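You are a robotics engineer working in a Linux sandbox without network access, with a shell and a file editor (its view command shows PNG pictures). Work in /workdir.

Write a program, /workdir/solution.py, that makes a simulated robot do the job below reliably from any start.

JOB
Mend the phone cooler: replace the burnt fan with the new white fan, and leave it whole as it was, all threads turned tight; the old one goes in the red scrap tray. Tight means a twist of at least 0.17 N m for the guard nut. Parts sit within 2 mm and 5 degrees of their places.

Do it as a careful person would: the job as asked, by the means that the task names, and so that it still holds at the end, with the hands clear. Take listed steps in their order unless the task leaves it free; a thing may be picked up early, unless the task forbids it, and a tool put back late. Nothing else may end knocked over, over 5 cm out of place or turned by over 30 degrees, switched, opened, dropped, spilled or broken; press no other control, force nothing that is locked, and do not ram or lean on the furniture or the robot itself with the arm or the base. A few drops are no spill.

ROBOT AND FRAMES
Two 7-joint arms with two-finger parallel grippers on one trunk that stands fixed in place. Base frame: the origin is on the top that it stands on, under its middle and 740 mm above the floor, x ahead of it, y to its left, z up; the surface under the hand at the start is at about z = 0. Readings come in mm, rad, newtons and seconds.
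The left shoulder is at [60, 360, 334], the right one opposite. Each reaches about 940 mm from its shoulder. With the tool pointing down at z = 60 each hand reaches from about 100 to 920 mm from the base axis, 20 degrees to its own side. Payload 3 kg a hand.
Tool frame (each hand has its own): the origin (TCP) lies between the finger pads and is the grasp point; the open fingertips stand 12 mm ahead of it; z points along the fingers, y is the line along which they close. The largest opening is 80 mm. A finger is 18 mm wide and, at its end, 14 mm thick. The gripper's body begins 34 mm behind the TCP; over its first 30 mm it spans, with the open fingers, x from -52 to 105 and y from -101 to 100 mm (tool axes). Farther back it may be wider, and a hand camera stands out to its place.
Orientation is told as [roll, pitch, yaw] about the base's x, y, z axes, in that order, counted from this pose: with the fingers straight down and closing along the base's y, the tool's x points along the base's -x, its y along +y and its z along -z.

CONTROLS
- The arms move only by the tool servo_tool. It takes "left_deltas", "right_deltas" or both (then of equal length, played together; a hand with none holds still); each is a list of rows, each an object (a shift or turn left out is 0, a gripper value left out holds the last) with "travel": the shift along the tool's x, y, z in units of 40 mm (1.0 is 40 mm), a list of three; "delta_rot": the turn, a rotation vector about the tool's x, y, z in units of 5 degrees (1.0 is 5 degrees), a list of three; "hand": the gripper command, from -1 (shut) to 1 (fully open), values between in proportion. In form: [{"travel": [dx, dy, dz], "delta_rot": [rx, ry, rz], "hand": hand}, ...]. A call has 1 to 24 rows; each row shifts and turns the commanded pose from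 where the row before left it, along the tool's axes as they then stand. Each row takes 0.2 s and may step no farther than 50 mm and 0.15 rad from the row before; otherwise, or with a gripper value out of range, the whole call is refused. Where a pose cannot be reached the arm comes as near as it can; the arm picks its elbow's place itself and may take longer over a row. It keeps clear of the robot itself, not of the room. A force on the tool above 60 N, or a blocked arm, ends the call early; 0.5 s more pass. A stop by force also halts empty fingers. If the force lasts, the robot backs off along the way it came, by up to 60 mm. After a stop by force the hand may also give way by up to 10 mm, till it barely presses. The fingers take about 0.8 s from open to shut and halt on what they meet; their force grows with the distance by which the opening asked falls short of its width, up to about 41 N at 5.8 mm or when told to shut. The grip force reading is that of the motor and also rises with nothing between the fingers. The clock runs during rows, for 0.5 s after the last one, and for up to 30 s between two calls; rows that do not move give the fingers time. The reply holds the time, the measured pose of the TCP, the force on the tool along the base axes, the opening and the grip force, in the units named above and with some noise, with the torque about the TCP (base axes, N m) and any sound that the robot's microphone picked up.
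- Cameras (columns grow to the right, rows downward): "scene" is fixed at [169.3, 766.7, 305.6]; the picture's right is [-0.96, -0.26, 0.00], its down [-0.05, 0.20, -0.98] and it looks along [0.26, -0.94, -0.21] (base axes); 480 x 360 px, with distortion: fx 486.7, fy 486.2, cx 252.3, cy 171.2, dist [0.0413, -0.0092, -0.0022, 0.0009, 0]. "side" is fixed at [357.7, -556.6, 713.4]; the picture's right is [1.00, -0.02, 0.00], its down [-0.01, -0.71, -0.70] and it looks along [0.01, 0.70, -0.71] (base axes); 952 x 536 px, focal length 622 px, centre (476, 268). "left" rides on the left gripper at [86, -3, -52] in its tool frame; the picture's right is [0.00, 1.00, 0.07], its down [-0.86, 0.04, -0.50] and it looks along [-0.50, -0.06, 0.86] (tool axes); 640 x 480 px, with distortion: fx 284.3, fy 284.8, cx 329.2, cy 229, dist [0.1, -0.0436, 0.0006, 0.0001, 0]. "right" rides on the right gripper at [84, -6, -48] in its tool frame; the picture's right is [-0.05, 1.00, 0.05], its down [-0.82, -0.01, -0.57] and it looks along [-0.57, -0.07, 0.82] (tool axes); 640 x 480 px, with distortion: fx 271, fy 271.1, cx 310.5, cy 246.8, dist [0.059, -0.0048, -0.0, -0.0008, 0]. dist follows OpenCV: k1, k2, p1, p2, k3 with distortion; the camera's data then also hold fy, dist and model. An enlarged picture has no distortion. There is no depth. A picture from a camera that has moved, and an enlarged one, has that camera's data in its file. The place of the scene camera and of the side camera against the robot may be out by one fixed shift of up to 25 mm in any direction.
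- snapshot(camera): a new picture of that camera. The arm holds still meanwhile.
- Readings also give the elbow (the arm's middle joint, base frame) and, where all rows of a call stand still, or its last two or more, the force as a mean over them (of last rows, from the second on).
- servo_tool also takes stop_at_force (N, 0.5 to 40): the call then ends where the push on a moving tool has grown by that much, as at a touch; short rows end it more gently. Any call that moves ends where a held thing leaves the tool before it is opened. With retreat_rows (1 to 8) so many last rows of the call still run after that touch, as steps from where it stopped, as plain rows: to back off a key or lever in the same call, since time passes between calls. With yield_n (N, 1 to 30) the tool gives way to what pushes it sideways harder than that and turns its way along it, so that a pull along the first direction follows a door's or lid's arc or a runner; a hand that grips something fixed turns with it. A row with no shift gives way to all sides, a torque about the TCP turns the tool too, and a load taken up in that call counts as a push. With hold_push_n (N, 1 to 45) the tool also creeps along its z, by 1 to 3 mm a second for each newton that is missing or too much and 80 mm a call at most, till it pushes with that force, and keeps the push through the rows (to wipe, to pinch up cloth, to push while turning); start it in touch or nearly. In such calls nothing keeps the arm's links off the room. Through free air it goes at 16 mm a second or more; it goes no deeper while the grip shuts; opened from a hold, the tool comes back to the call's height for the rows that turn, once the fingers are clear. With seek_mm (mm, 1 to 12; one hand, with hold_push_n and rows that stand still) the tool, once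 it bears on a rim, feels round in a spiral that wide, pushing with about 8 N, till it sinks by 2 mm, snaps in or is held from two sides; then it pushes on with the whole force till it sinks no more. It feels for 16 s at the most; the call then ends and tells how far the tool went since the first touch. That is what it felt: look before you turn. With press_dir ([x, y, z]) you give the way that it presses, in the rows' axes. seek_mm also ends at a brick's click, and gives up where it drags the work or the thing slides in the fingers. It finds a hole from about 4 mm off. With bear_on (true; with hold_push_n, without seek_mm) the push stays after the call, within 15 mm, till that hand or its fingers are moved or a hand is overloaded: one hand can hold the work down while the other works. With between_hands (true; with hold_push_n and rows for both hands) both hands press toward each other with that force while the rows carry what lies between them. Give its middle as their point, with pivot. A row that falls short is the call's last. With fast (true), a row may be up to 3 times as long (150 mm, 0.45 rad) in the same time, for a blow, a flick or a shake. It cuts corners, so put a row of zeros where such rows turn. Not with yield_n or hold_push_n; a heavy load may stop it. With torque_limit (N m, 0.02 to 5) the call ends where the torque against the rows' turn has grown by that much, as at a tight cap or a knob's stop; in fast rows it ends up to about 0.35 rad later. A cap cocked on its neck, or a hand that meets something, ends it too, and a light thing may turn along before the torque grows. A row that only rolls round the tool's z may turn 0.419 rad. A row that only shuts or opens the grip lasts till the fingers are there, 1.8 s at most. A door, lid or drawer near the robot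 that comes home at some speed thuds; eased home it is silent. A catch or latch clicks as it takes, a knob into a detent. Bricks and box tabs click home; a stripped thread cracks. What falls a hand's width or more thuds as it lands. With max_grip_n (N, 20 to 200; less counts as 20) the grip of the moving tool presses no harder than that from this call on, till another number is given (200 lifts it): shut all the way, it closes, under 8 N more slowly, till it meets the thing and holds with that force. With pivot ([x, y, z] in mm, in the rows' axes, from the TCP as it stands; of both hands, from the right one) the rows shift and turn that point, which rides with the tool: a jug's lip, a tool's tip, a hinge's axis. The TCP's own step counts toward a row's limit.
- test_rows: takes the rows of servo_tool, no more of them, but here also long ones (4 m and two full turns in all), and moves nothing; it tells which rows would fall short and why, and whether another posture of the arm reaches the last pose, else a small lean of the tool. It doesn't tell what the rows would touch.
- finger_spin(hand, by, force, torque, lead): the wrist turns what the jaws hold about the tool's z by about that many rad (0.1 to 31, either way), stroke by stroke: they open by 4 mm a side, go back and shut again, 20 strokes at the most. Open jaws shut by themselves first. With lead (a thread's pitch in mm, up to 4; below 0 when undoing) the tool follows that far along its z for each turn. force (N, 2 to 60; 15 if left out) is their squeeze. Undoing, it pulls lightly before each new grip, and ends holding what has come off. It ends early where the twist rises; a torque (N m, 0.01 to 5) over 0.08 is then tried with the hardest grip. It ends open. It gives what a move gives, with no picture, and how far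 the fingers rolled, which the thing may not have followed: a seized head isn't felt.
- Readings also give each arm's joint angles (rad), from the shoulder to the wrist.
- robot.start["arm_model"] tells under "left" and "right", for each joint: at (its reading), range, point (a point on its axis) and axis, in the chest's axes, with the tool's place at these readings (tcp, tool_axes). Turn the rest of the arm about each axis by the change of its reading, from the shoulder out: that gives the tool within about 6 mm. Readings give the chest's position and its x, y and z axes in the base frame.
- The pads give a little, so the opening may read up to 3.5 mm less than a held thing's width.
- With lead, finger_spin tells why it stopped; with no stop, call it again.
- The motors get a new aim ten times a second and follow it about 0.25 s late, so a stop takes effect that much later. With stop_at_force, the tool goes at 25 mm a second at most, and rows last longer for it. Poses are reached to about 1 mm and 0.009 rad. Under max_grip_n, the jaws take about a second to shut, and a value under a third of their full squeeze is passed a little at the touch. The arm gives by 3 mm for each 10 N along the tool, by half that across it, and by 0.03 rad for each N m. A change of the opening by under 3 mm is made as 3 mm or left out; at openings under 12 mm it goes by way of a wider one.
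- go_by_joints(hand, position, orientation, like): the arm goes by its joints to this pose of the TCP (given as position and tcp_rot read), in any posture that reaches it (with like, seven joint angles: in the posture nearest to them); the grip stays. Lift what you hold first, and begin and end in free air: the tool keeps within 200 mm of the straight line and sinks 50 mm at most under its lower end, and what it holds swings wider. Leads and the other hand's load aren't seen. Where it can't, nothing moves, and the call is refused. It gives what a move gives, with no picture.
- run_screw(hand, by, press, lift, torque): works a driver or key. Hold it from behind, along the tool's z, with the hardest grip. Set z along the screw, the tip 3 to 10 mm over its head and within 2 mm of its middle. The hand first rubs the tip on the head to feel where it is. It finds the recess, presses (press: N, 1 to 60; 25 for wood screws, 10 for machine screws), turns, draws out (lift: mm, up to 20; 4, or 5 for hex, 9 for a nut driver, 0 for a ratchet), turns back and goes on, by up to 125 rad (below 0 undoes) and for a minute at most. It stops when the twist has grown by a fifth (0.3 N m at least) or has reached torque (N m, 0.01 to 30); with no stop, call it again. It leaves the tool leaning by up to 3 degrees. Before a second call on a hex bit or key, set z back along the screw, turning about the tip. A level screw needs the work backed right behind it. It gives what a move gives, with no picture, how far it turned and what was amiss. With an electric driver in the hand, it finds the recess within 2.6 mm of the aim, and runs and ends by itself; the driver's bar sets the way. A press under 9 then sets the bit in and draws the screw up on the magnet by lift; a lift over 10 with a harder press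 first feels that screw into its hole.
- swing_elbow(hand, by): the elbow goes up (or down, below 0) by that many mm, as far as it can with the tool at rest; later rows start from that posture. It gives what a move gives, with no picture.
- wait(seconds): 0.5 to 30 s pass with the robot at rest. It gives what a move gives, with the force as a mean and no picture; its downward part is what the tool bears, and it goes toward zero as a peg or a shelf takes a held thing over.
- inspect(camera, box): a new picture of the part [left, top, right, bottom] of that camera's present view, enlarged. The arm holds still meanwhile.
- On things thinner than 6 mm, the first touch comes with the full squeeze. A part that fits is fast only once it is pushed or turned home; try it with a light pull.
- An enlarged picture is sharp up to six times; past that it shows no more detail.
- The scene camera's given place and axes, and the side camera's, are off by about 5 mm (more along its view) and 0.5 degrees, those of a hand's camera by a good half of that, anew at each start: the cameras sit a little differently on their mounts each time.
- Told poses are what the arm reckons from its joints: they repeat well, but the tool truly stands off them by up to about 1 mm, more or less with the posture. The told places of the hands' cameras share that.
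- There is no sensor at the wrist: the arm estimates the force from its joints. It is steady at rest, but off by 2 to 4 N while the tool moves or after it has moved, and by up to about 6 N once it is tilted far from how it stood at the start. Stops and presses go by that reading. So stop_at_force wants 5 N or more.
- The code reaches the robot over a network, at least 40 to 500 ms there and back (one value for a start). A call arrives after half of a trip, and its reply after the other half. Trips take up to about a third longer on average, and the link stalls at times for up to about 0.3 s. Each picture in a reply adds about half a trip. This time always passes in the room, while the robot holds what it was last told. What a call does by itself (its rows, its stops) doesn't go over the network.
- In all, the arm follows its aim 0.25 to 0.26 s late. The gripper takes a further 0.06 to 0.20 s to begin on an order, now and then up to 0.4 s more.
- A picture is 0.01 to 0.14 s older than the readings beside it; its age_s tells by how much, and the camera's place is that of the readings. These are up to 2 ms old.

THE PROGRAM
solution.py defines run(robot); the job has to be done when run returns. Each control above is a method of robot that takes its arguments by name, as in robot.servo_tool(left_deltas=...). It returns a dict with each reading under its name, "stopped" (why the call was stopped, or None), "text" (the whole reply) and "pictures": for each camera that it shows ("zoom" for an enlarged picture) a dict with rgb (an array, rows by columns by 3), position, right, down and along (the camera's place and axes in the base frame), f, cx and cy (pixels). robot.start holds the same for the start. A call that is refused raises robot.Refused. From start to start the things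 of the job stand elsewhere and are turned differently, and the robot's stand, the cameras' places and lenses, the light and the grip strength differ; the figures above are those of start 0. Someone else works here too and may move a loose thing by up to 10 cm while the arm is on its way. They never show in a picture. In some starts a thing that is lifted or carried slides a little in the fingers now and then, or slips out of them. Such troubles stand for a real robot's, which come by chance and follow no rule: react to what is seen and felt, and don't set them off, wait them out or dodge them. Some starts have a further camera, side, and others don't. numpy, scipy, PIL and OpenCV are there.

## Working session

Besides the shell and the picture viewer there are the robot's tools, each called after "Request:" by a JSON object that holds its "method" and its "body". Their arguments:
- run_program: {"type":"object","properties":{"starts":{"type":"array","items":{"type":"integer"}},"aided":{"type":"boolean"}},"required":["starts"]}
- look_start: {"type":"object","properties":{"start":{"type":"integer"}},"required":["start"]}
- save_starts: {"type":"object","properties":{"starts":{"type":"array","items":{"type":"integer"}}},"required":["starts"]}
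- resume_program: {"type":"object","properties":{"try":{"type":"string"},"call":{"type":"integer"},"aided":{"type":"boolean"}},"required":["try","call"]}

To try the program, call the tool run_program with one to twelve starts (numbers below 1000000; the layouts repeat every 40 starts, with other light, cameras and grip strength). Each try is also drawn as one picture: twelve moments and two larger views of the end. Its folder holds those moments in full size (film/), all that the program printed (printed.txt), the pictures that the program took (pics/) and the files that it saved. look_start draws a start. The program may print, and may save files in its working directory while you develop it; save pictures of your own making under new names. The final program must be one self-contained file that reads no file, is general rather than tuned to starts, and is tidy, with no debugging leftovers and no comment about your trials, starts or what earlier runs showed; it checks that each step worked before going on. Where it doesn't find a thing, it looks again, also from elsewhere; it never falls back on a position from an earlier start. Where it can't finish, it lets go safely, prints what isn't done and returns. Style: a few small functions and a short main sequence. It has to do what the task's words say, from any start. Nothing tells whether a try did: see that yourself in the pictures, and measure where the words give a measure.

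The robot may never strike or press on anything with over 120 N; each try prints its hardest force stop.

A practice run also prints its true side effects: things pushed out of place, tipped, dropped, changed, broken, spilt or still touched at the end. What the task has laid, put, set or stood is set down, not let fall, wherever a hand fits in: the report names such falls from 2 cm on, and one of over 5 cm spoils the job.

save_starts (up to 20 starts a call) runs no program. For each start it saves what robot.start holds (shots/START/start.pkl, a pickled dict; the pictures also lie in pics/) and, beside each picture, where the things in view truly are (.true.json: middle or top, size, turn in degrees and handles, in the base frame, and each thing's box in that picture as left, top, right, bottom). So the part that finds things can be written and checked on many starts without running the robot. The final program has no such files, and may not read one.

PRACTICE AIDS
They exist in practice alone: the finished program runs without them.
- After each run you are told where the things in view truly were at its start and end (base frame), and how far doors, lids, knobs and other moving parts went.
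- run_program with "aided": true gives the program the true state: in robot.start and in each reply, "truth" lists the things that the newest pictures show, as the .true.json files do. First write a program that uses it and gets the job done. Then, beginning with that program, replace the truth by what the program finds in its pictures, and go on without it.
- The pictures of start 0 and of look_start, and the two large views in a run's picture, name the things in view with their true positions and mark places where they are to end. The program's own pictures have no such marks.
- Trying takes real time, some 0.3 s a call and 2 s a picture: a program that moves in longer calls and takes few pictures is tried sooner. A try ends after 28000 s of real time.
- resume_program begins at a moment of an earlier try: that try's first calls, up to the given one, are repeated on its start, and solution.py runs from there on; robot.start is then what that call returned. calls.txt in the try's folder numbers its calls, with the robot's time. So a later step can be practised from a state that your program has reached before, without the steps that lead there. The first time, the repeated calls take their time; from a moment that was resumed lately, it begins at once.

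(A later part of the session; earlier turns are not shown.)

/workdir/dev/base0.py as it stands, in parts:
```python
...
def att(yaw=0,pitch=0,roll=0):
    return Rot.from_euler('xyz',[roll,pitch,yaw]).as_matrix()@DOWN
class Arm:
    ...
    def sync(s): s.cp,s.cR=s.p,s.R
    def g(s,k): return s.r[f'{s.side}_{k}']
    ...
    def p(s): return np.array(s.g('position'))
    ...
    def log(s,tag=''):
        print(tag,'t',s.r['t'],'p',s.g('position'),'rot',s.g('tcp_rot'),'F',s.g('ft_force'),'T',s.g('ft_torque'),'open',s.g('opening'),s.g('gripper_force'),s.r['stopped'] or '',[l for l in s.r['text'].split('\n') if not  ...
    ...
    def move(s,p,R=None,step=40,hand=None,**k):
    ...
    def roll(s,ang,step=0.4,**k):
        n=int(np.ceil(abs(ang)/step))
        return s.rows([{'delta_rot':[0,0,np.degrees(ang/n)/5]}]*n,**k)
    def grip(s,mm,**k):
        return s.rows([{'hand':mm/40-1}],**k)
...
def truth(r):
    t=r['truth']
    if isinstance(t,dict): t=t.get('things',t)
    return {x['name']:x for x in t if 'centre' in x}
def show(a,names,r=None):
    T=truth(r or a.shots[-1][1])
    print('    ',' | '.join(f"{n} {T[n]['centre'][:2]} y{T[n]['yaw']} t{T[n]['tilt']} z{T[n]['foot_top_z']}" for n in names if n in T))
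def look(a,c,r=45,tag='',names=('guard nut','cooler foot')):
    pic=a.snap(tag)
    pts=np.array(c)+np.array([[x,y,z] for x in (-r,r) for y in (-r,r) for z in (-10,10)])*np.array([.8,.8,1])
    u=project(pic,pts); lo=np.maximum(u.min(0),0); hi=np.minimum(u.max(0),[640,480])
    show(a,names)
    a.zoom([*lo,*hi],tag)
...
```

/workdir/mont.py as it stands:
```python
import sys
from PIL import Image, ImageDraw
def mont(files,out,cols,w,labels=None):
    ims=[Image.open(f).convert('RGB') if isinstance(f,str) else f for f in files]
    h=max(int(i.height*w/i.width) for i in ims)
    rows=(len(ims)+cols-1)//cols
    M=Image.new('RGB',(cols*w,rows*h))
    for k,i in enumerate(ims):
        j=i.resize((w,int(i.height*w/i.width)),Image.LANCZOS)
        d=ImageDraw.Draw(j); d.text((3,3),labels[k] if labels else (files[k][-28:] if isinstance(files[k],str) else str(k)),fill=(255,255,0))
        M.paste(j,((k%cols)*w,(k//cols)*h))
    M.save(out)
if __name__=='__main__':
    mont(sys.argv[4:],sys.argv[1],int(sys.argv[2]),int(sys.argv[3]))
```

View /workdir/v/m.png

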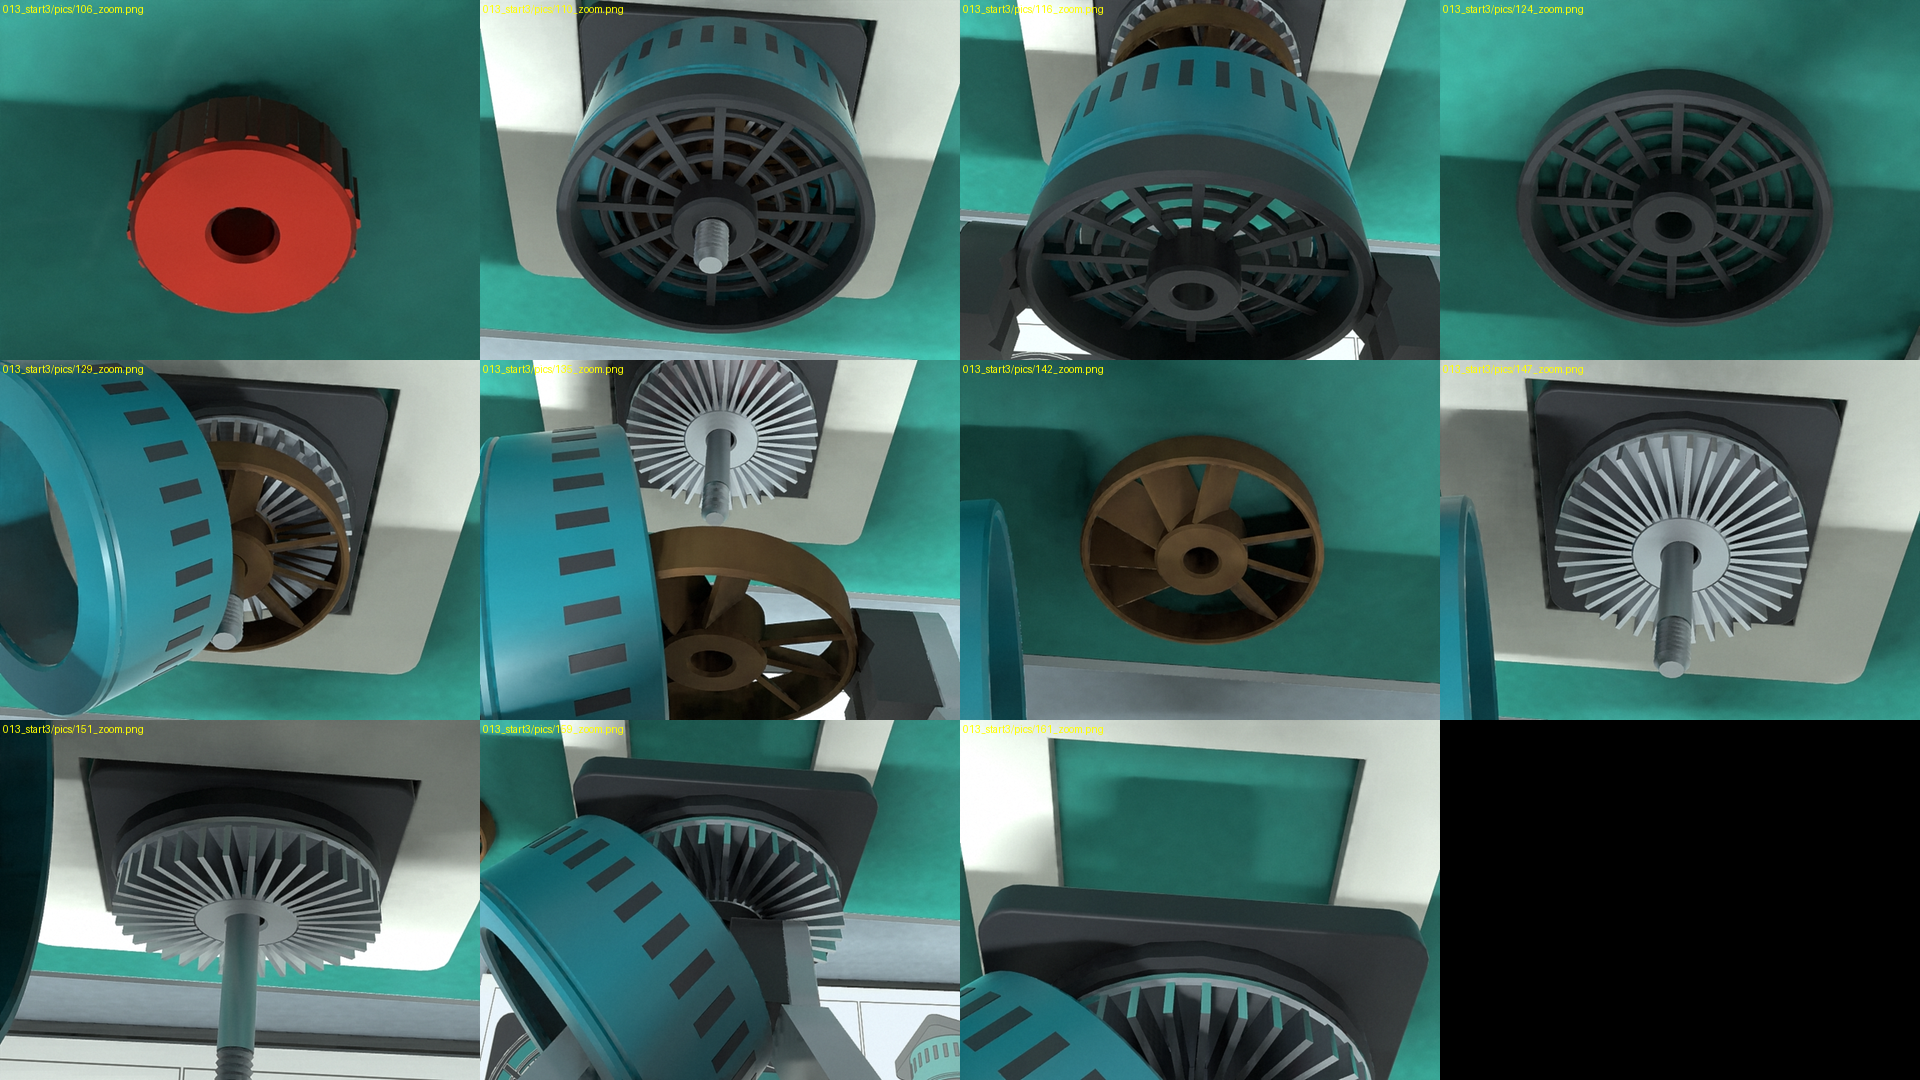

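```bash
cd /workdir; cat dev/base0.py > solution.py; cat >> solution.py <<'E'
ALL=['guard nut','fan guard','fan shroud','burnt fan','white fan','cooler foot']
def run(robot):
    a=Arm(robot,'left')
    c=np.array([328.,1]); z0=8
    a.move([230,0,94],att()); a.move([230,0,30]); a.move([230,0,18],step=1,stop_at_force=5)
    a.grip(40); a.move([230,0,70],hand=78)
    a.move([230,0,90]); a.move([*c,90])
    a.move([*c,28+12],step=8); a.grip(0); a.log('guard')
    a.move([*c,90],step=3,stop_at_force=15); a.log('guard up'); look(a,a.p-[0,0,15],45,names=ALL[1:3])
    a.move([250,-110,90]); a.move([250,-110,42]); a.move([250,-110,25],step=1,stop_at_force=5); a.log('guard down')
    a.grip(78); a.move([250,-110,80]); look(a,[250,-110,25],45,names=ALL[1:3]); a.move([250,-110,90])
    a.move([*c,80],hand=66); look(a,[*c,35],45)
    a.move([*c,27.5+12],step=8); a.grip(0); a.log('fan')
    a.move([*c,80],step=3,stop_at_force=15); a.log('fan up'); look(a,a.p-[0,0,10],45,names=ALL[3:]+['heat sink'])
    a.move([321,216,80],att(0.5)); a.move([321,216,35]); a.move([321,216,20],step=1,stop_at_force=5); a.log('tray'); a.grip(56); a.move([321,216,90]); look(a,[321,216,15],60,names=ALL[3:4])
    a.move([323,-187.5,90],att(),hand=66); a.move([323,-187.5,23],step=10); a.grip(0); a.log('white'); a.move([323,-187.5,80]); a.move([*c,80]); look(a,a.p-[0,0,15],45,names=ALL[4:])
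    a.move([*c,30],step=2,stop_at_force=5); a.log('white down'); a.grip(60); a.move([*c,90]);  look(a,[*c,35],45,names=ALL[4:])
    a.move([250,-110,90],hand=78); a.move([250,-110,34],step=10); a.grip(0); a.move([250,-110,90]); a.move([*c,90]); show(a,ALL[1:3],a.r)
    a.move([*c,30],step=2,stop_at_force=5); a.log('shroud down'); a.grip(76); a.move([*c,90]);  look(a,[*c,35],45,names=ALL[1:])
    a.move([230,0,90],hand=40); a.move([230,0,23],step=10); a.grip(0); a.move([230,0,80]); a.move([*c,80],att(np.pi/2)); look(a,a.p-[0,0,15],25)
    a.move([*c,55],step=1,stop_at_force=5); a.log('nut down'); show(a,['guard nut','cooler foot'],a.r)
E
```

```text
(no output)
```

Request:
{"method": "resume_program", "body": {"try": "012_start3", "call": 80, "aided": true}}

```text
start 3: the program ran to its end; ended at 186 s after 65 calls; force stops 0; side effects: cooler knob is still touched; picture: runs/014_start3/film.png
truly, at the start (base frame, mm): white fan middle [323.0, -188.0, 12.0], turned -72.0 degrees; fan shroud middle [328.0, 1.0, 26.0], turned -90.0 degrees; fan guard middle [328.0, 1.0, 42.0], turned -90.0 degrees; guard nut middle [328.0, 1.0, 52.0], turned -90.0 degrees; burnt fan middle [328.0, 1.0, 30.0], turned -90.0 degrees; red scrap tray top [321.0, 216.0, 12.0], turned -14.0 degrees; phone cooler leaflet middle [580.0, 92.0, 128.0], turned -86.0 degrees; red scrap tray middle [321.0, 216.0, 22.0], turned -14.0 degrees; cooler foot middle [328.0, 1.0, 31.0], turned -90.0 degrees; parts bin middle [588.0, -427.0, 63.0], turned -77.0 degrees; repair pallet middle [297.0, 1.0, 4.0], turned -90.0 degrees
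truly, at the end (base frame, mm): heat sink middle [328.0, 1.0, 23.0], turned -90.0 degrees; white fan middle [328.0, 1.0, 31.0], turned -72.0 degrees; fan shroud middle [329.0, 1.0, 27.0], turned -88.0 degrees; fan guard middle [328.0, 1.0, 43.0], turned -89.0 degrees; guard nut middle [328.0, 1.0, 59.0], turned 90.0 degrees; burnt fan middle [320.0, 216.0, 16.0], turned -59.0 degrees; red scrap tray top [321.0, 216.0, 12.0], turned -14.0 degrees; cooler foot middle [328.0, 1.0, 32.0], turned -90.0 degrees; repair pallet middle [297.0, 1.0, 4.0], turned -90.0 degrees; red scrap tray middle [321.0, 216.0, 22.0], turned -14.0 degrees; phone cooler leaflet middle [580.0, 92.0, 128.0], turned -86.0 degrees; parts bin middle [588.0, -427.0, 63.0], turned -77.0 degrees
fan t 130.0 p [327.8, 1.6, 39.8] rot [0.002, -0.003, 0.0] F [0.5, 0.0, -0.8] T [-0.06, 0.05, 0.12] open 47.4 37.2  
fan up t 133.4 p [327.4, 1.6, 81.1] rot [0.002, -0.002, 0.002] F [1.3, -0.5, -0.4] T [-0.02, 0.06, 0.13] open 47.4 36.8  
     burnt fan [327.0, 2.0] y-88.0 t0 z[66.0, 76.0] | white fan [323.0, -187.0] y-72.0 t0 z[8.0, 17.0] | cooler foot [327.0, 2.0] y-90.0 t0 z[8.0, 54.0] | heat sink [327.0, 2.0] y-90.0 t0 z[18.0, 25.0]
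tray t 140.6 p [320.2, 215.6, 26.2] rot [0.002, 0.002, 0.499] F [0.0, -0.4, -0.6] T [-0.11, -0.08, 0.11] open 47.4 36.8 stopped in row 13 (left hand): the force on the tool changed by as much as was asked; the commanded pose now lies on the row's line, as far along as the tool got 
     burnt fan [320.0, 216.0] y-59.0 t0 z[12.0, 21.0]
white t 149.8 p [323.8, -187.0, 22.5] rot [-0.002, 0.0, 0.0] F [1.1, 0.0, -1.0] T [-0.15, -0.08, 0.02] open 46.4 37.2  
     white fan [327.0, 2.0] y-73.0 t0 z[65.0, 74.0] | cooler foot [327.0, 2.0] y-90.0 t0 z[8.0, 54.0]
white down t 157.6 p [328.7, 1.6, 39.7] rot [0.0, 0.0, 0.0] F [1.3, 2.2, -0.9] T [-0.35, 0.14, 0.03] open 46.4 37.3 stopped in row 22 (left hand): the force on the tool changed by as much as was asked; the commanded pose now lies on the row's line, as far along as the tool got 
     white fan [327.0, 2.0] y-73.0 t0 z[25.0, 34.0] | cooler foot [327.0, 2.0] y-90.0 t0 z[8.0, 54.0]
     fan guard [327.0, 2.0] y-88.0 t0 z[89.0, 97.0] | fan shroud [327.0, 2.0] y-88.0 t0 z[65.0, 89.0]
shroud down t 172.2 p [327.7, 0.4, 46.5] rot [0.0, 0.0, 0.0] F [-1.1, 1.1, -0.4] T [-0.23, -0.09, 0.14] open 59.8 36.6 stopped in row 24 (left hand): the force on the tool changed by as much as was asked; the commanded pose now lies on the row's line, as far along as the tool got 
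     fan guard [328.0, 1.0] y-88.0 t0 z[38.0, 46.0] | fan shroud [328.0, 1.0] y-88.0 t0 z[14.0, 38.0] | burnt fan [320.0, 216.0] y-59.0 t0 z[12.0, 21.0] | white fan [327.0, 2.0] y-73.0 t0 z[25.0, 34.0] | cooler foot [327.0, 1.0] y-90.0 t0 z[8.0, 54.0]
     guard nut [328.0, 2.0] y90.0 t0 z[65.0, 77.0] | cooler foot [327.0, 1.0] y-90.0 t0 z[8.0, 54.0]
nut down t 186.1 p [327.9, 1.3, 67.7] rot [-0.005, 0.0, 1.571] F [1.1, 1.1, -2.5] T [-0.2, -0.02, 0.02] open 23.7 36.8 stopped in row 15 (left hand): the force on the tool changed by as much as was asked; the commanded pose now lies on the row's line, as far along as the tool got 
     guard nut [328.0, 1.0] y90.0 t0 z[53.0, 65.0] | cooler foot [328.0, 1.0] y-90.0 t0 z[9.0, 56.0]
```

```bash
cd /workdir; d=$(ls -d runs/* | tail -1); cat $d/printed.txt | cut -c1-190 | head -12; tail -1 $d/calls.txt;  python3 mont.py v/m.png 3 560 $(ls $d/pics/*zoom.png | tail -9)
```

```text
guard t 112.8 p [328.6, 0.6, 39.8] rot [0.003, -0.003, 0.0] F [0.7, 0.2, -0.3] T [-0.15, 0.08, 0.08] open 59.8 37.0  
guard up t 116.8 p [328.0, 1.0, 88.8] rot [0.003, -0.002, 0.0] F [1.4, 0.4, -1.5] T [-0.2, 0.11, 0.06] open 59.8 37.2  
     fan guard [328.0, 1.0] y-88.0 t0 z[87.0, 95.0] | fan shroud [328.0, 1.0] y-88.0 t0 z[63.0, 87.0]
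guard down t 122.1 p [250.1, -110.5, 33.5] rot [0.002, -0.003, 0.0] F [0.5, -0.6, -0.5] T [-0.09, 0.1, 0.06] open 59.8 37.8 stopped in row 11 (left hand): the force on the tool changed by as
     fan guard [250.0, -110.0] y-88.0 t0 z[31.0, 40.0] | fan shroud [250.0, -110.0] y-88.0 t0 z[8.0, 31.0]
     guard nut [230.0, 0.0] y0.0 t0 z[8.0, 20.0] | cooler foot [328.0, 1.0] y-88.0 t0 z[8.0, 54.0]
fan t 130.0 p [327.8, 1.6, 39.8] rot [0.002, -0.003, 0.0] F [0.5, 0.0, -0.8] T [-0.06, 0.05, 0.12] open 47.4 37.2  
fan up t 133.4 p [327.4, 1.6, 81.1] rot [0.002, -0.002, 0.002] F [1.3, -0.5, -0.4] T [-0.02, 0.06, 0.13] open 47.4 36.8  
     burnt fan [327.0, 2.0] y-88.0 t0 z[66.0, 76.0] | white fan [323.0, -187.0] y-72.0 t0 z[8.0, 17.0] | cooler foot [327.0, 2.0] y-90.0 t0 z[8.0, 54.0] | heat sink [327.0, 2.0] y-90.0 t0 z[
tray t 140.6 p [320.2, 215.6, 26.2] rot [0.002, 0.002, 0.499] F [0.0, -0.4, -0.6] T [-0.11, -0.08, 0.11] open 47.4 36.8 stopped in row 13 (left hand): the force on the tool changed by as muc
     burnt fan [320.0, 216.0] y-59.0 t0 z[12.0, 21.0]
white t 149.8 p [323.8, -187.0, 22.5] rot [-0.002, 0.0, 0.0] F [1.1, 0.0, -1.0] T [-0.15, -0.08, 0.02] open 46.4 37.2  
145 186.1 s servo_tool
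```

View /workdir/v/m.png

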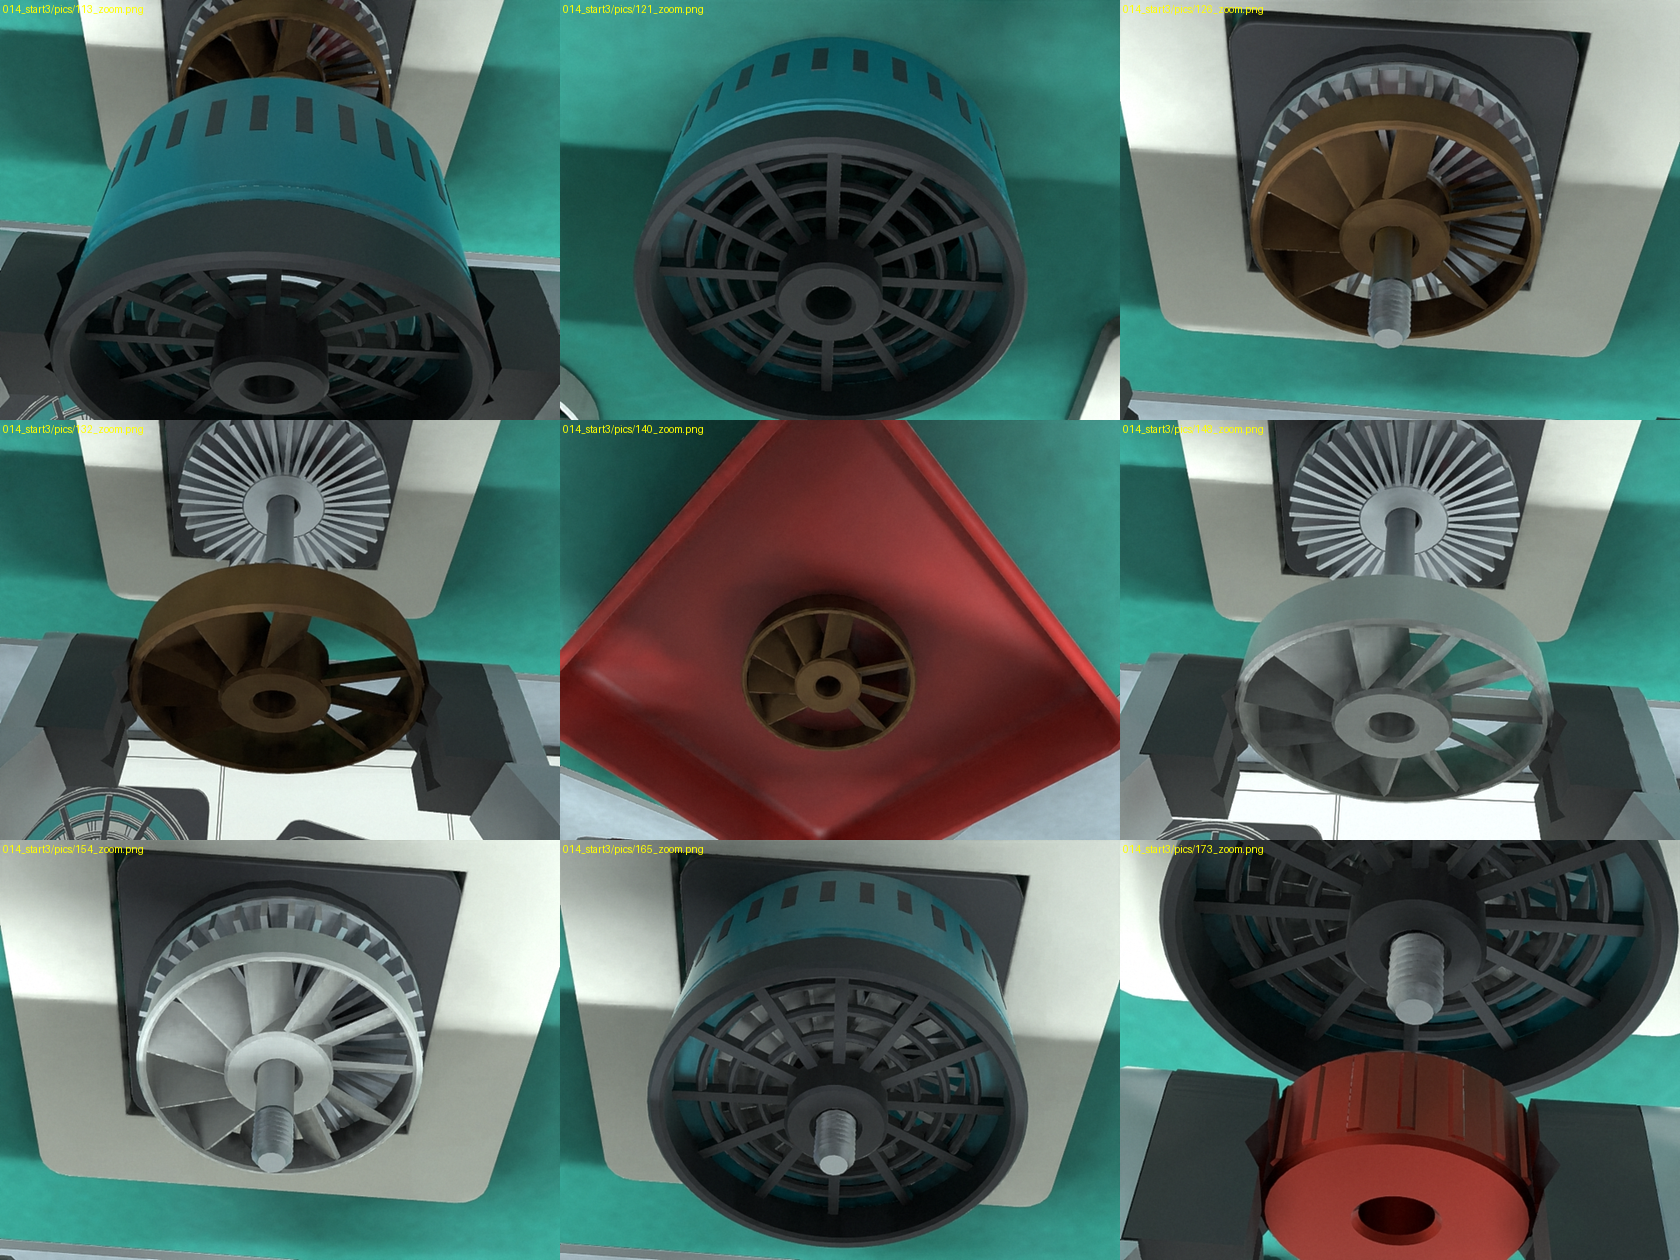

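```bash
cd /workdir; cat dev/base0.py > solution.py; cat >> solution.py <<'E'
def st(a,tag):
    T=truth(a.r); n=T['guard nut']; f=T['cooler foot']
    print(tag,'z',a.p[2],'yaw',round(np.degrees(a.g('tcp_rot')[2]),1),'Fz',a.g('ft_force')[2],'Tz',a.g('ft_torque')[2],'nut',n['yaw'],n['foot_top_z'][0],'foot',f['yaw'],f['foot_top_z'][0],(a.r['stopped'] or '')[:60],[l for l in a.r['text'].split('\n') if not l.startswith(('left','right','chest','t:','stopped'))] or '')
def run(robot):
    a=Arm(robot,'left')
    c=np.array([328.,1]); z=65.5
    for i in range(10):
        a.move([*c,z],att(np.pi/2))
        a.grip(0)
        a.roll(np.pi); st(a,f's{i}')
        a.grip(36); a.roll(-np.pi); z-=0.5
    a.move([*c,z],att(np.pi/2)); a.grip(0); st(a,'g')
    for i in range(26):
        a.roll(0.15); st(a,f'{i}')
E
```

```text
(no output)
```

Request:
{"method": "resume_program", "body": {"try": "014_start3", "call": 145, "aided": true}}

```text
start 3: the program ran to its end; ended at 279 s after 78 calls; force stops 0; side effects: cooler knob is still touched; picture: runs/015_start3/film.png
truly, at the start (base frame, mm): white fan middle [323.0, -188.0, 12.0], turned -72.0 degrees; fan shroud middle [328.0, 1.0, 26.0], turned -90.0 degrees; fan guard middle [328.0, 1.0, 42.0], turned -90.0 degrees; guard nut middle [328.0, 1.0, 52.0], turned -90.0 degrees; burnt fan middle [328.0, 1.0, 30.0], turned -90.0 degrees; red scrap tray top [321.0, 216.0, 12.0], turned -14.0 degrees; phone cooler leaflet middle [580.0, 92.0, 128.0], turned -86.0 degrees; red scrap tray middle [321.0, 216.0, 22.0], turned -14.0 degrees; cooler foot middle [328.0, 1.0, 31.0], turned -90.0 degrees; parts bin middle [588.0, -427.0, 63.0], turned -77.0 degrees; repair pallet middle [297.0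, 1.0, 4.0], turned -90.0 degrees
truly, at the end (base frame, mm): heat sink middle [328.0, 2.0, 22.0], turned -92.0 degrees; white fan middle [328.0, 1.0, 31.0], turned -74.0 degrees; fan shroud middle [328.0, 1.0, 26.0], turned -90.0 degrees; fan guard middle [328.0, 1.0, 42.0], turned -91.0 degrees; guard nut middle [328.0, 1.0, 52.0], turned -121.0 degrees; burnt fan middle [320.0, 216.0, 16.0], turned -59.0 degrees; red scrap tray top [321.0, 216.0, 12.0], turned -14.0 degrees; cooler foot middle [328.0, 1.0, 32.0], turned -92.0 degrees; repair pallet middle [297.0, 1.0, 4.0], turned -90.0 degrees; red scrap tray middle [321.0, 216.0, 22.0], turned -14.0 degrees; phone cooler leaflet middle [580.0, 92.0, 128.0], turned -86.0 degrees; parts bin middle [588.0, -427.0, 63.0], turned -77.0 degrees
s0 z 66.2 yaw -89.5 Fz -1.1 Tz 0.02 nut -90.0 51.0 foot -91.0 8.0  
s1 z 66.1 yaw -90.1 Fz -1.3 Tz 0.09 nut 90.0 51.0 foot -91.0 8.0  
s2 z 65.4 yaw -90.0 Fz -1.8 Tz 0.04 nut -91.0 50.0 foot -91.0 8.0  
s3 z 65.2 yaw -90.1 Fz -0.5 Tz -0.06 nut 89.0 50.0 foot -91.0 8.0  
s4 z 64.2 yaw -90.1 Fz -0.6 Tz 0.01 nut -90.0 49.0 foot -91.0 8.0  
s5 z 63.5 yaw -90.0 Fz -0.7 Tz 0.01 nut 90.0 48.0 foot -91.0 8.0  
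s6 z 63.7 yaw -89.9 Fz -1.3 Tz 0.11 nut -90.0 48.0 foot -90.0 8.0  
s7 z 62.6 yaw -89.7 Fz -0.8 Tz 0.07 nut 91.0 48.0 foot -91.0 8.0  
s8 z 62.5 yaw -90.1 Fz -0.5 Tz 0.04 nut -89.0 47.0 foot -91.0 8.0  
s9 z 61.6 yaw -90.0 Fz -1.7 Tz -0.03 nut 91.0 47.0 foot -91.0 8.0  
g z 61.4 yaw 90.3 Fz -1.5 Tz -0.09 nut 91.0 46.0 foot -91.0 8.0  
0 z 61.4 yaw 81.2 Fz 0.1 Tz 0.06 nut 82.0 46.0 foot -91.0 8.0  
1 z 61.4 yaw 72.9 Fz -1.6 Tz 0.0 nut 74.0 46.0 foot -91.0 8.0  
2 z 61.3 yaw 64.4 Fz -0.7 Tz 0.0 nut 66.0 46.0 foot -92.0 8.0  
3 z 61.3 yaw 55.8 Fz -1.9 Tz 0.14 nut 57.0 46.0 foot -92.0 8.0  
4 z 61.3 yaw 47.2 Fz -0.7 Tz -0.08 nut 48.0 46.0 foot -91.0 8.0  
5 z 61.3 yaw 38.5 Fz -1.0 Tz -0.03 nut 40.0 46.0 foot -91.0 8.0  
6 z 61.4 yaw 30.1 Fz -2.5 Tz -0.1 nut 31.0 46.0 foot -91.0 8.0  
7 z 61.3 yaw 21.3 Fz -1.5 Tz 0.11 nut 23.0 46.0 foot -91.0 8.0  
8 z 61.2 yaw 12.7 Fz -1.0 Tz 0.04 nut 14.0 46.0 foot -91.0 8.0  
9 z 61.2 yaw 4.3 Fz -1.4 Tz 0.06 nut 6.0 46.0 foot -90.0 8.0  
10 z 61.1 yaw -4.4 Fz -1.2 Tz 0.07 nut -3.0 46.0 foot -90.0 8.0  
11 z 61.1 yaw -12.8 Fz -1.1 Tz 0.14 nut -12.0 46.0 foot -90.0 8.0  
12 z 61.2 yaw -21.6 Fz -1.3 Tz 0.02 nut -20.0 46.0 foot -90.0 8.0  
13 z 61.1 yaw -30.2 Fz -1.1 Tz 0.04 nut -29.0 46.0 foot -90.0 8.0  
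14 z 61.1 yaw -38.6 Fz -0.8 Tz 0.06 nut -37.0 46.0 foot -90.0 8.0  
15 z 61.2 yaw -47.3 Fz -1.8 Tz -0.05 nut -46.0 46.0 foot -90.0 8.0  
16 z 61.3 yaw -55.8 Fz -0.2 Tz 0.12 nut -55.0 46.0 foot -90.0 8.0  
17 z 61.3 yaw -64.3 Fz -2.0 Tz 0.14 nut -63.0 46.0 foot -90.0 8.0  
18 z 61.2 yaw -73.1 Fz -0.9 Tz 0.18 nut -72.0 46.0 foot -90.0 8.0  
19 z 61.4 yaw -81.3 Fz -0.7 Tz 0.14 nut -80.0 46.0 foot -90.0 8.0  
20 z 61.4 yaw -90.0 Fz -0.9 Tz 0.17 nut -89.0 46.0 foot -91.0 8.0  
21 z 61.4 yaw -98.7 Fz 1.4 Tz 0.13 nut -97.0 46.0 foot -91.0 8.0  
22 z 61.6 yaw -107.3 Fz 1.6 Tz 0.23 nut -105.0 46.0 foot -91.0 8.0  
23 z 61.8 yaw -116.0 Fz 2.0 Tz -0.02 nut -113.0 46.0 foot -92.0 8.0  
24 z 61.5 yaw -124.9 Fz -0.1 Tz 0.21 nut -121.0 46.0 foot -92.0 8.0  
25 z 61.5 yaw -133.2 Fz -0.4 Tz 0.08 nut -121.0 46.0 foot -92.0 8.0
```

```bash
cd /workdir; d=$(ls -d runs/* | tail -1); cat $d/printed.txt | cut -c1-190 | head -12; tail -1 $d/calls.txt
```

```text
s0 z 66.2 yaw -89.5 Fz -1.1 Tz 0.02 nut -90.0 51.0 foot -91.0 8.0  
s1 z 66.1 yaw -90.1 Fz -1.3 Tz 0.09 nut 90.0 51.0 foot -91.0 8.0  
s2 z 65.4 yaw -90.0 Fz -1.8 Tz 0.04 nut -91.0 50.0 foot -91.0 8.0  
s3 z 65.2 yaw -90.1 Fz -0.5 Tz -0.06 nut 89.0 50.0 foot -91.0 8.0  
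s4 z 64.2 yaw -90.1 Fz -0.6 Tz 0.01 nut -90.0 49.0 foot -91.0 8.0  
s5 z 63.5 yaw -90.0 Fz -0.7 Tz 0.01 nut 90.0 48.0 foot -91.0 8.0  
s6 z 63.7 yaw -89.9 Fz -1.3 Tz 0.11 nut -90.0 48.0 foot -90.0 8.0  
s7 z 62.6 yaw -89.7 Fz -0.8 Tz 0.07 nut 91.0 48.0 foot -91.0 8.0  
s8 z 62.5 yaw -90.1 Fz -0.5 Tz 0.04 nut -89.0 47.0 foot -91.0 8.0  
s9 z 61.6 yaw -90.0 Fz -1.7 Tz -0.03 nut 91.0 47.0 foot -91.0 8.0  
g z 61.4 yaw 90.3 Fz -1.5 Tz -0.09 nut 91.0 46.0 foot -91.0 8.0  
0 z 61.4 yaw 81.2 Fz 0.1 Tz 0.06 nut 82.0 46.0 foot -91.0 8.0  
223 278.9 s servo_tool
```

```bash
cd /workdir; cat >> dev/base0.py <<'E'
def st(a,tag):
    T=truth(a.r); n=T['guard nut']; f=T['cooler foot']
    print(tag,'z',a.p[2],'yaw',round(np.degrees(a.g('tcp_rot')[2]),1),'Fz',a.g('ft_force')[2],'Tz',a.g('ft_torque')[2],'op',a.g('opening'),'nut',n['yaw'],n['foot_top_z'][0],'foot',f['yaw'],f['foot_top_z'][0],(a.r['stopped'] or '')[:160],[l for l in a.r['text'].split('\n') if not l.startswith(('left','right','chest','t:','stopped'))] or '')
def tz(a,n=4):
    v=[]
    for i in range(n):
        a.r=a.robot.wait(seconds=0.5); v.append(a.g('ft_torque')[2])
    return v
E
cat dev/base0.py > solution.py; cat >> solution.py <<'E'
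def run(robot):
    a=Arm(robot,'left')
    for i in range(12):
        a.roll(0.15); st(a,f'{i}'); v=tz(a); a.grip(32); w=tz(a); print('    ',v,w,'twist',round(np.mean(v)-np.mean(w),3)); a.roll(-0.15); a.grip(0)
E
```

```text
(no output)
```

Request:
{"method": "resume_program", "body": {"try": "015_start3", "call": 216, "aided": true}}

```text
start 3: the program ran to its end; ended at 422 s after 144 calls; force stops 0; side effects: cooler knob is still touched; picture: runs/016_start3/film.png
truly, at the start (base frame, mm): white fan middle [323.0, -188.0, 12.0], turned -72.0 degrees; fan shroud middle [328.0, 1.0, 26.0], turned -90.0 degrees; fan guard middle [328.0, 1.0, 42.0], turned -90.0 degrees; guard nut middle [328.0, 1.0, 52.0], turned -90.0 degrees; burnt fan middle [328.0, 1.0, 30.0], turned -90.0 degrees; red scrap tray top [321.0, 216.0, 12.0], turned -14.0 degrees; phone cooler leaflet middle [580.0, 92.0, 128.0], turned -86.0 degrees; red scrap tray middle [321.0, 216.0, 22.0], turned -14.0 degrees; cooler foot middle [328.0, 1.0, 31.0], turned -90.0 degrees; parts bin middle [588.0, -427.0, 63.0], turned -77.0 degrees; repair pallet middle [297.0, 1.0, 4.0], turned -90.0 degrees
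truly, at the end (base frame, mm): heat sink middle [329.0, 1.0, 22.0], turned -91.0 degrees; white fan middle [329.0, 1.0, 30.0], turned -73.0 degrees; fan shroud middle [328.0, 1.0, 26.0], turned -90.0 degrees; fan guard middle [328.0, 1.0, 42.0], turned -91.0 degrees; guard nut middle [328.0, 1.0, 52.0], turned -128.0 degrees; burnt fan middle [320.0, 216.0, 16.0], turned -59.0 degrees; red scrap tray top [321.0, 216.0, 12.0], turned -14.0 degrees; cooler foot middle [328.0, 1.0, 31.0], turned -91.0 degrees; repair pallet middle [297.0, 1.0, 4.0], turned -90.0 degrees; red scrap tray middle [321.0, 216.0, 22.0], turned -14.0 degrees; phone cooler leaflet middle [580.0, 92.0, 128.0], turned -86.0 degrees; parts bin middle [588.0, -427.0, 63.0], turned -77.0 degrees
0 z 61.4 yaw -81.3 Fz -0.7 Tz 0.14 op 23.7 nut -80.0 46.0 foot -90.0 8.0  
     [0.11, 0.1, 0.1, 0.09] [0.03, 0.05, 0.04, 0.05] twist 0.058
1 z 61.3 yaw -81.6 Fz -0.6 Tz 0.19 op 23.7 nut -89.0 46.0 foot -91.0 8.0  
     [0.15, 0.14, 0.14, 0.13] [0.12, 0.12, 0.12, 0.12] twist 0.02
2 z 61.3 yaw -81.5 Fz -0.5 Tz 0.06 op 23.4 nut -97.0 46.0 foot -92.0 8.0  
     [0.06, 0.06, 0.06, 0.08] [0.03, 0.02, 0.03, 0.02] twist 0.04
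3 z 60.9 yaw -81.4 Fz -0.8 Tz 0.0 op 23.4 nut -99.0 46.0 foot -92.0 8.0  
     [-0.02, -0.02, -0.01, -0.01] [0.03, 0.01, 0.03, 0.04] twist -0.042
4 z 60.7 yaw -81.6 Fz -0.6 Tz 0.11 op 23.7 nut -107.0 46.0 foot -92.0 8.0  
     [0.05, 0.05, 0.05, 0.04] [0.0, 0.01, -0.01, 0.0] twist 0.048
5 z 61.0 yaw -81.4 Fz -1.4 Tz 0.17 op 23.7 nut -115.0 46.0 foot -92.0 8.0  
     [0.13, 0.12, 0.13, 0.12] [0.08, 0.09, 0.08, 0.08] twist 0.042
6 z 60.7 yaw -81.4 Fz -1.0 Tz 0.12 op 23.4 nut -124.0 46.0 foot -92.0 8.0  
     [0.09, 0.08, 0.09, 0.08] [0.03, 0.03, 0.03, 0.02] twist 0.058
7 z 60.6 yaw -81.5 Fz -0.6 Tz 0.25 op 23.4 nut -127.0 46.0 foot -92.0 8.0  
     [0.2, 0.18, 0.19, 0.18] [0.15, 0.14, 0.15, 0.14] twist 0.042
8 z 60.7 yaw -81.6 Fz -0.3 Tz 0.14 op 23.4 nut -128.0 46.0 foot -92.0 8.0  
     [0.08, 0.06, 0.05, 0.04] [0.0, 0.0, 0.0, 0.01] twist 0.055
9 z 60.5 yaw -81.4 Fz -0.8 Tz 0.25 op 23.4 nut -128.0 46.0 foot -92.0 8.0  
     [0.23, 0.24, 0.22, 0.25] [0.08, 0.07, 0.07, 0.07] twist 0.162
10 z 60.8 yaw -81.5 Fz -0.3 Tz 0.15 op 23.4 nut -129.0 46.0 foot -92.0 8.0  
     [0.13, 0.12, 0.11, 0.11] [0.08, 0.08, 0.08, 0.09] twist 0.035
11 z 60.8 yaw -81.7 Fz -1.5 Tz 0.05 op 23.4 nut -129.0 46.0 foot -92.0 8.0  
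     [0.04, 0.03, 0.02, 0.03] [0.05, 0.05, 0.04, 0.04] twist -0.015
```

```bash
cd /workdir; cat dev/base0.py > solution.py; cat >> solution.py <<'E'
def run(robot):
    a=Arm(robot,'left')
    for tq in (0.12,0.17,0.22,0.3,0.4,0.6):
        a.r=robot.finger_spin(hand='left',by=3,force=40,lead=1.0,torque=tq); a.sync(); st(a,f'spin {tq}')
    a.move(a.cp,att(0)); a.grip(0)
    for tq in (0.15,0.2,0.25,0.3,0.35,0.4,0.5,0.6):
        for k in range(2):
            a.roll(0.3,step=0.04,torque_limit=tq); a.r['stopped']=(a.r['stopped'] or '')[:50]; st(a,f'lim {tq}'); a.grip(32); a.move(a.cp,att(0)); a.grip(0)
E
```

```text
(no output)
```

Request:
{"method": "resume_program", "body": {"try": "015_start3", "call": 216, "aided": true}}

```text
start 3: the program ran to its end; ended at 454 s after 72 calls; force stops 0; side effects: none; picture: runs/017_start3/film.png
truly, at the start (base frame, mm): white fan middle [323.0, -188.0, 12.0], turned -72.0 degrees; fan shroud middle [328.0, 1.0, 26.0], turned -90.0 degrees; fan guard middle [328.0, 1.0, 42.0], turned -90.0 degrees; guard nut middle [328.0, 1.0, 52.0], turned -90.0 degrees; burnt fan middle [328.0, 1.0, 30.0], turned -90.0 degrees; red scrap tray top [321.0, 216.0, 12.0], turned -14.0 degrees; phone cooler leaflet middle [580.0, 92.0, 128.0], turned -86.0 degrees; red scrap tray middle [321.0, 216.0, 22.0], turned -14.0 degrees; cooler foot middle [328.0, 1.0, 31.0], turned -90.0 degrees; parts bin middle [588.0, -427.0, 63.0], turned -77.0 degrees; repair pallet middle [297.0, 1.0, 4.0], turned -90.0 degrees
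truly, at the end (base frame, mm): heat sink middle [329.0, 0.0, 22.0], turned -89.0 degrees; white fan middle [328.0, 0.0, 30.0], turned -71.0 degrees; fan shroud middle [328.0, 0.0, 26.0], turned -89.0 degrees; fan guard middle [328.0, 0.0, 41.0], turned -90.0 degrees; guard nut middle [328.0, 0.0, 52.0], turned -177.0 degrees; burnt fan middle [321.0, 215.0, 16.0], turned -59.0 degrees; red scrap tray top [322.0, 216.0, 12.0], turned -14.0 degrees; cooler foot middle [328.0, 0.0, 31.0], turned -89.0 degrees; repair pallet middle [298.0, 0.0, 4.0], turned -90.0 degrees; red scrap tray middle [322.0, 216.0, 22.0], turned -14.0 degrees; phone cooler leaflet middle [580.0, 92.0, 128.0], turned -86.0 degrees; parts bin middle [588.0, -427.0, 63.0], turned -77.0 degrees
0.1 op 37.8 nut -120.0 46.0 foot -88.0 8.0 the twist at the wrist rose to the torque asked for ['fingers rolled: 0.663', 'strokes: 2']
spin 0.17 z 60.8 yaw -99.3 Fz -1.2 Tz 0.14 op 37.8 nut -136.0 46.0 foot -88.0 8.0 the twist at the wrist rose to the torque asked for ['fingers rolled: 0.035', 'strokes: 2']
spin 0.22 z 60.6 yaw -113.2 Fz 0.1 Tz 0.0 op 37.4 nut -152.0 46.0 foot -89.0 8.0 the twist at the wrist rose to the torque asked for ['fingers rolled: 0.035', 'strokes: 2']
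spin 0.3 z 60.4 yaw -127.1 Fz -1.8 Tz -0.03 op 37.4 nut -168.0 46.0 foot -90.0 8.0 the twist at the wrist rose to the torque asked for ['fingers rolled: 0.035', 'strokes: 2']
spin 0.4 z 59.8 yaw -165.9 Fz -1.5 Tz -0.01 op 36.5 nut -174.0 46.0 foot -89.0 8.0 the twist at the wrist rose to the torque asked for ['fingers rolled: 0.506', 'strokes: 2']
spin 0.6 z 59.9 yaw 142.5 Fz -1.2 Tz -0.11 op 37.8 nut -179.0 46.0 foot -91.0 8.0  ['fingers rolled: 3.002', 'strokes: 3']
lim 0.15 z 62.7 yaw 46.5 Fz -1.0 Tz 0.03 op 23.4 nut -178.0 47.0 foot -90.0 8.0 stopped in row 7 (left hand): the torque grew by t 
lim 0.15 z 62.5 yaw 46.1 Fz -0.7 Tz 0.07 op 23.4 nut -178.0 46.0 foot -90.0 8.0  
lim 0.2 z 62.2 yaw 47.3 Fz -0.8 Tz 0.06 op 23.4 nut -179.0 46.0 foot -91.0 8.0 stopped in row 8 (left hand): the torque grew by t 
lim 0.2 z 62.0 yaw 46.3 Fz -0.5 Tz 0.0 op 23.4 nut -178.0 46.0 foot -90.0 8.0  
lim 0.25 z 62.5 yaw 58.8 Fz -1.0 Tz -0.05 op 23.7 nut -178.0 46.0 foot -90.0 8.0 stopped in row 4 (left hand): the torque grew by t 
lim 0.25 z 67.1 yaw 46.4 Fz -3.1 Tz -0.03 op 23.0 nut -178.0 47.0 foot -90.0 8.0  
lim 0.3 z 68.2 yaw 47.1 Fz -0.3 Tz 0.17 op 23.0 nut -178.0 47.0 foot -90.0 7.0  
lim 0.3 z 68.2 yaw 60.6 Fz -0.7 Tz 0.01 op 23.7 nut -178.0 47.0 foot -89.0 7.0 stopped in row 3 (left hand): the torque grew by t 
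lim 0.35 z 72.7 yaw 46.1 Fz -1.2 Tz 0.0 op 0.0 nut -177.0 45.0 foot -89.0 8.0 stopped in row 8 (left hand): the held thing left  
lim 0.35 z 72.7 yaw 46.1 Fz -1.2 Tz 0.03 op 0.0 nut -177.0 45.0 foot -89.0 8.0  
lim 0.4 z 72.3 yaw 46.3 Fz -0.7 Tz 0.08 op 0.0 nut -177.0 45.0 foot -89.0 8.0  
lim 0.4 z 72.7 yaw 46.2 Fz -1.0 Tz -0.02 op 0.0 nut -177.0 45.0 foot -89.0 8.0  
lim 0.5 z 72.3 yaw 46.3 Fz -1.0 Tz -0.03 op 0.0 nut -177.0 45.0 foot -89.0 8.0  
lim 0.5 z 72.7 yaw 46.1 Fz -1.5 Tz 0.07 op 0.0 nut -177.0 45.0 foot -89.0 8.0  
lim 0.6 z 72.4 yaw 46.2 Fz -1.1 Tz 0.17 op 0.0 nut -177.0 45.0 foot -89.0 8.0  
lim 0.6 z 72.2 yaw 46.2 Fz -1.0 Tz 0.1 op 0.0 nut -177.0 45.0 foot -89.0 8.0
```

```bash
cd /workdir; d=$(ls -d runs/* | tail -1); cat $d/printed.txt | cut -c1-390 | head -7; tail -1 $d/calls.txt
```

```text
spin 0.12 z 60.9 yaw -84.2 Fz -0.2 Tz 0.1 op 37.8 nut -120.0 46.0 foot -88.0 8.0 the twist at the wrist rose to the torque asked for ['fingers rolled: 0.663', 'strokes: 2']
spin 0.17 z 60.8 yaw -99.3 Fz -1.2 Tz 0.14 op 37.8 nut -136.0 46.0 foot -88.0 8.0 the twist at the wrist rose to the torque asked for ['fingers rolled: 0.035', 'strokes: 2']
spin 0.22 z 60.6 yaw -113.2 Fz 0.1 Tz 0.0 op 37.4 nut -152.0 46.0 foot -89.0 8.0 the twist at the wrist rose to the torque asked for ['fingers rolled: 0.035', 'strokes: 2']
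spin 0.3 z 60.4 yaw -127.1 Fz -1.8 Tz -0.03 op 37.4 nut -168.0 46.0 foot -90.0 8.0 the twist at the wrist rose to the torque asked for ['fingers rolled: 0.035', 'strokes: 2']
spin 0.4 z 59.8 yaw -165.9 Fz -1.5 Tz -0.01 op 36.5 nut -174.0 46.0 foot -89.0 8.0 the twist at the wrist rose to the torque asked for ['fingers rolled: 0.506', 'strokes: 2']
spin 0.6 z 59.9 yaw 142.5 Fz -1.2 Tz -0.11 op 37.8 nut -179.0 46.0 foot -91.0 8.0  ['fingers rolled: 3.002', 'strokes: 3']
lim 0.15 z 62.7 yaw 46.5 Fz -1.0 Tz 0.03 op 23.4 nut -178.0 47.0 foot -90.0 8.0 stopped in row 7 (left hand): the torque grew by t 
288 454.2 s servo_tool
```

```bash
cd /workdir; cat dev/base0.py > solution.py; cat >> solution.py <<'E'
def run(robot):
    a=Arm(robot,'left')
    a.grip(34)
    for tq in (0.1,0.15,0.2,0.25):
        n=0
        for k in range(4):
            y=a.g('tcp_rot')[2]; a.roll(y-1.5); a.roll(3,step=0.2,torque_limit=tq); n+=bool(a.r['stopped'])
        print('free air',tq,n)
    for tq in (0.2,0.2,0.25,0.25,0.3,0.3,0.35,0.4,0.5,0.6,0.6):
        y=a.g('tcp_rot')[2]; a.roll(y-1.5); a.grip(0)
        a.roll(2,step=0.1,torque_limit=tq); a.r['stopped']=(a.r['stopped'] or '')[:50]; st(a,f'lim {tq}'); a.grip(32)
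E
```

```text
(no output)
```

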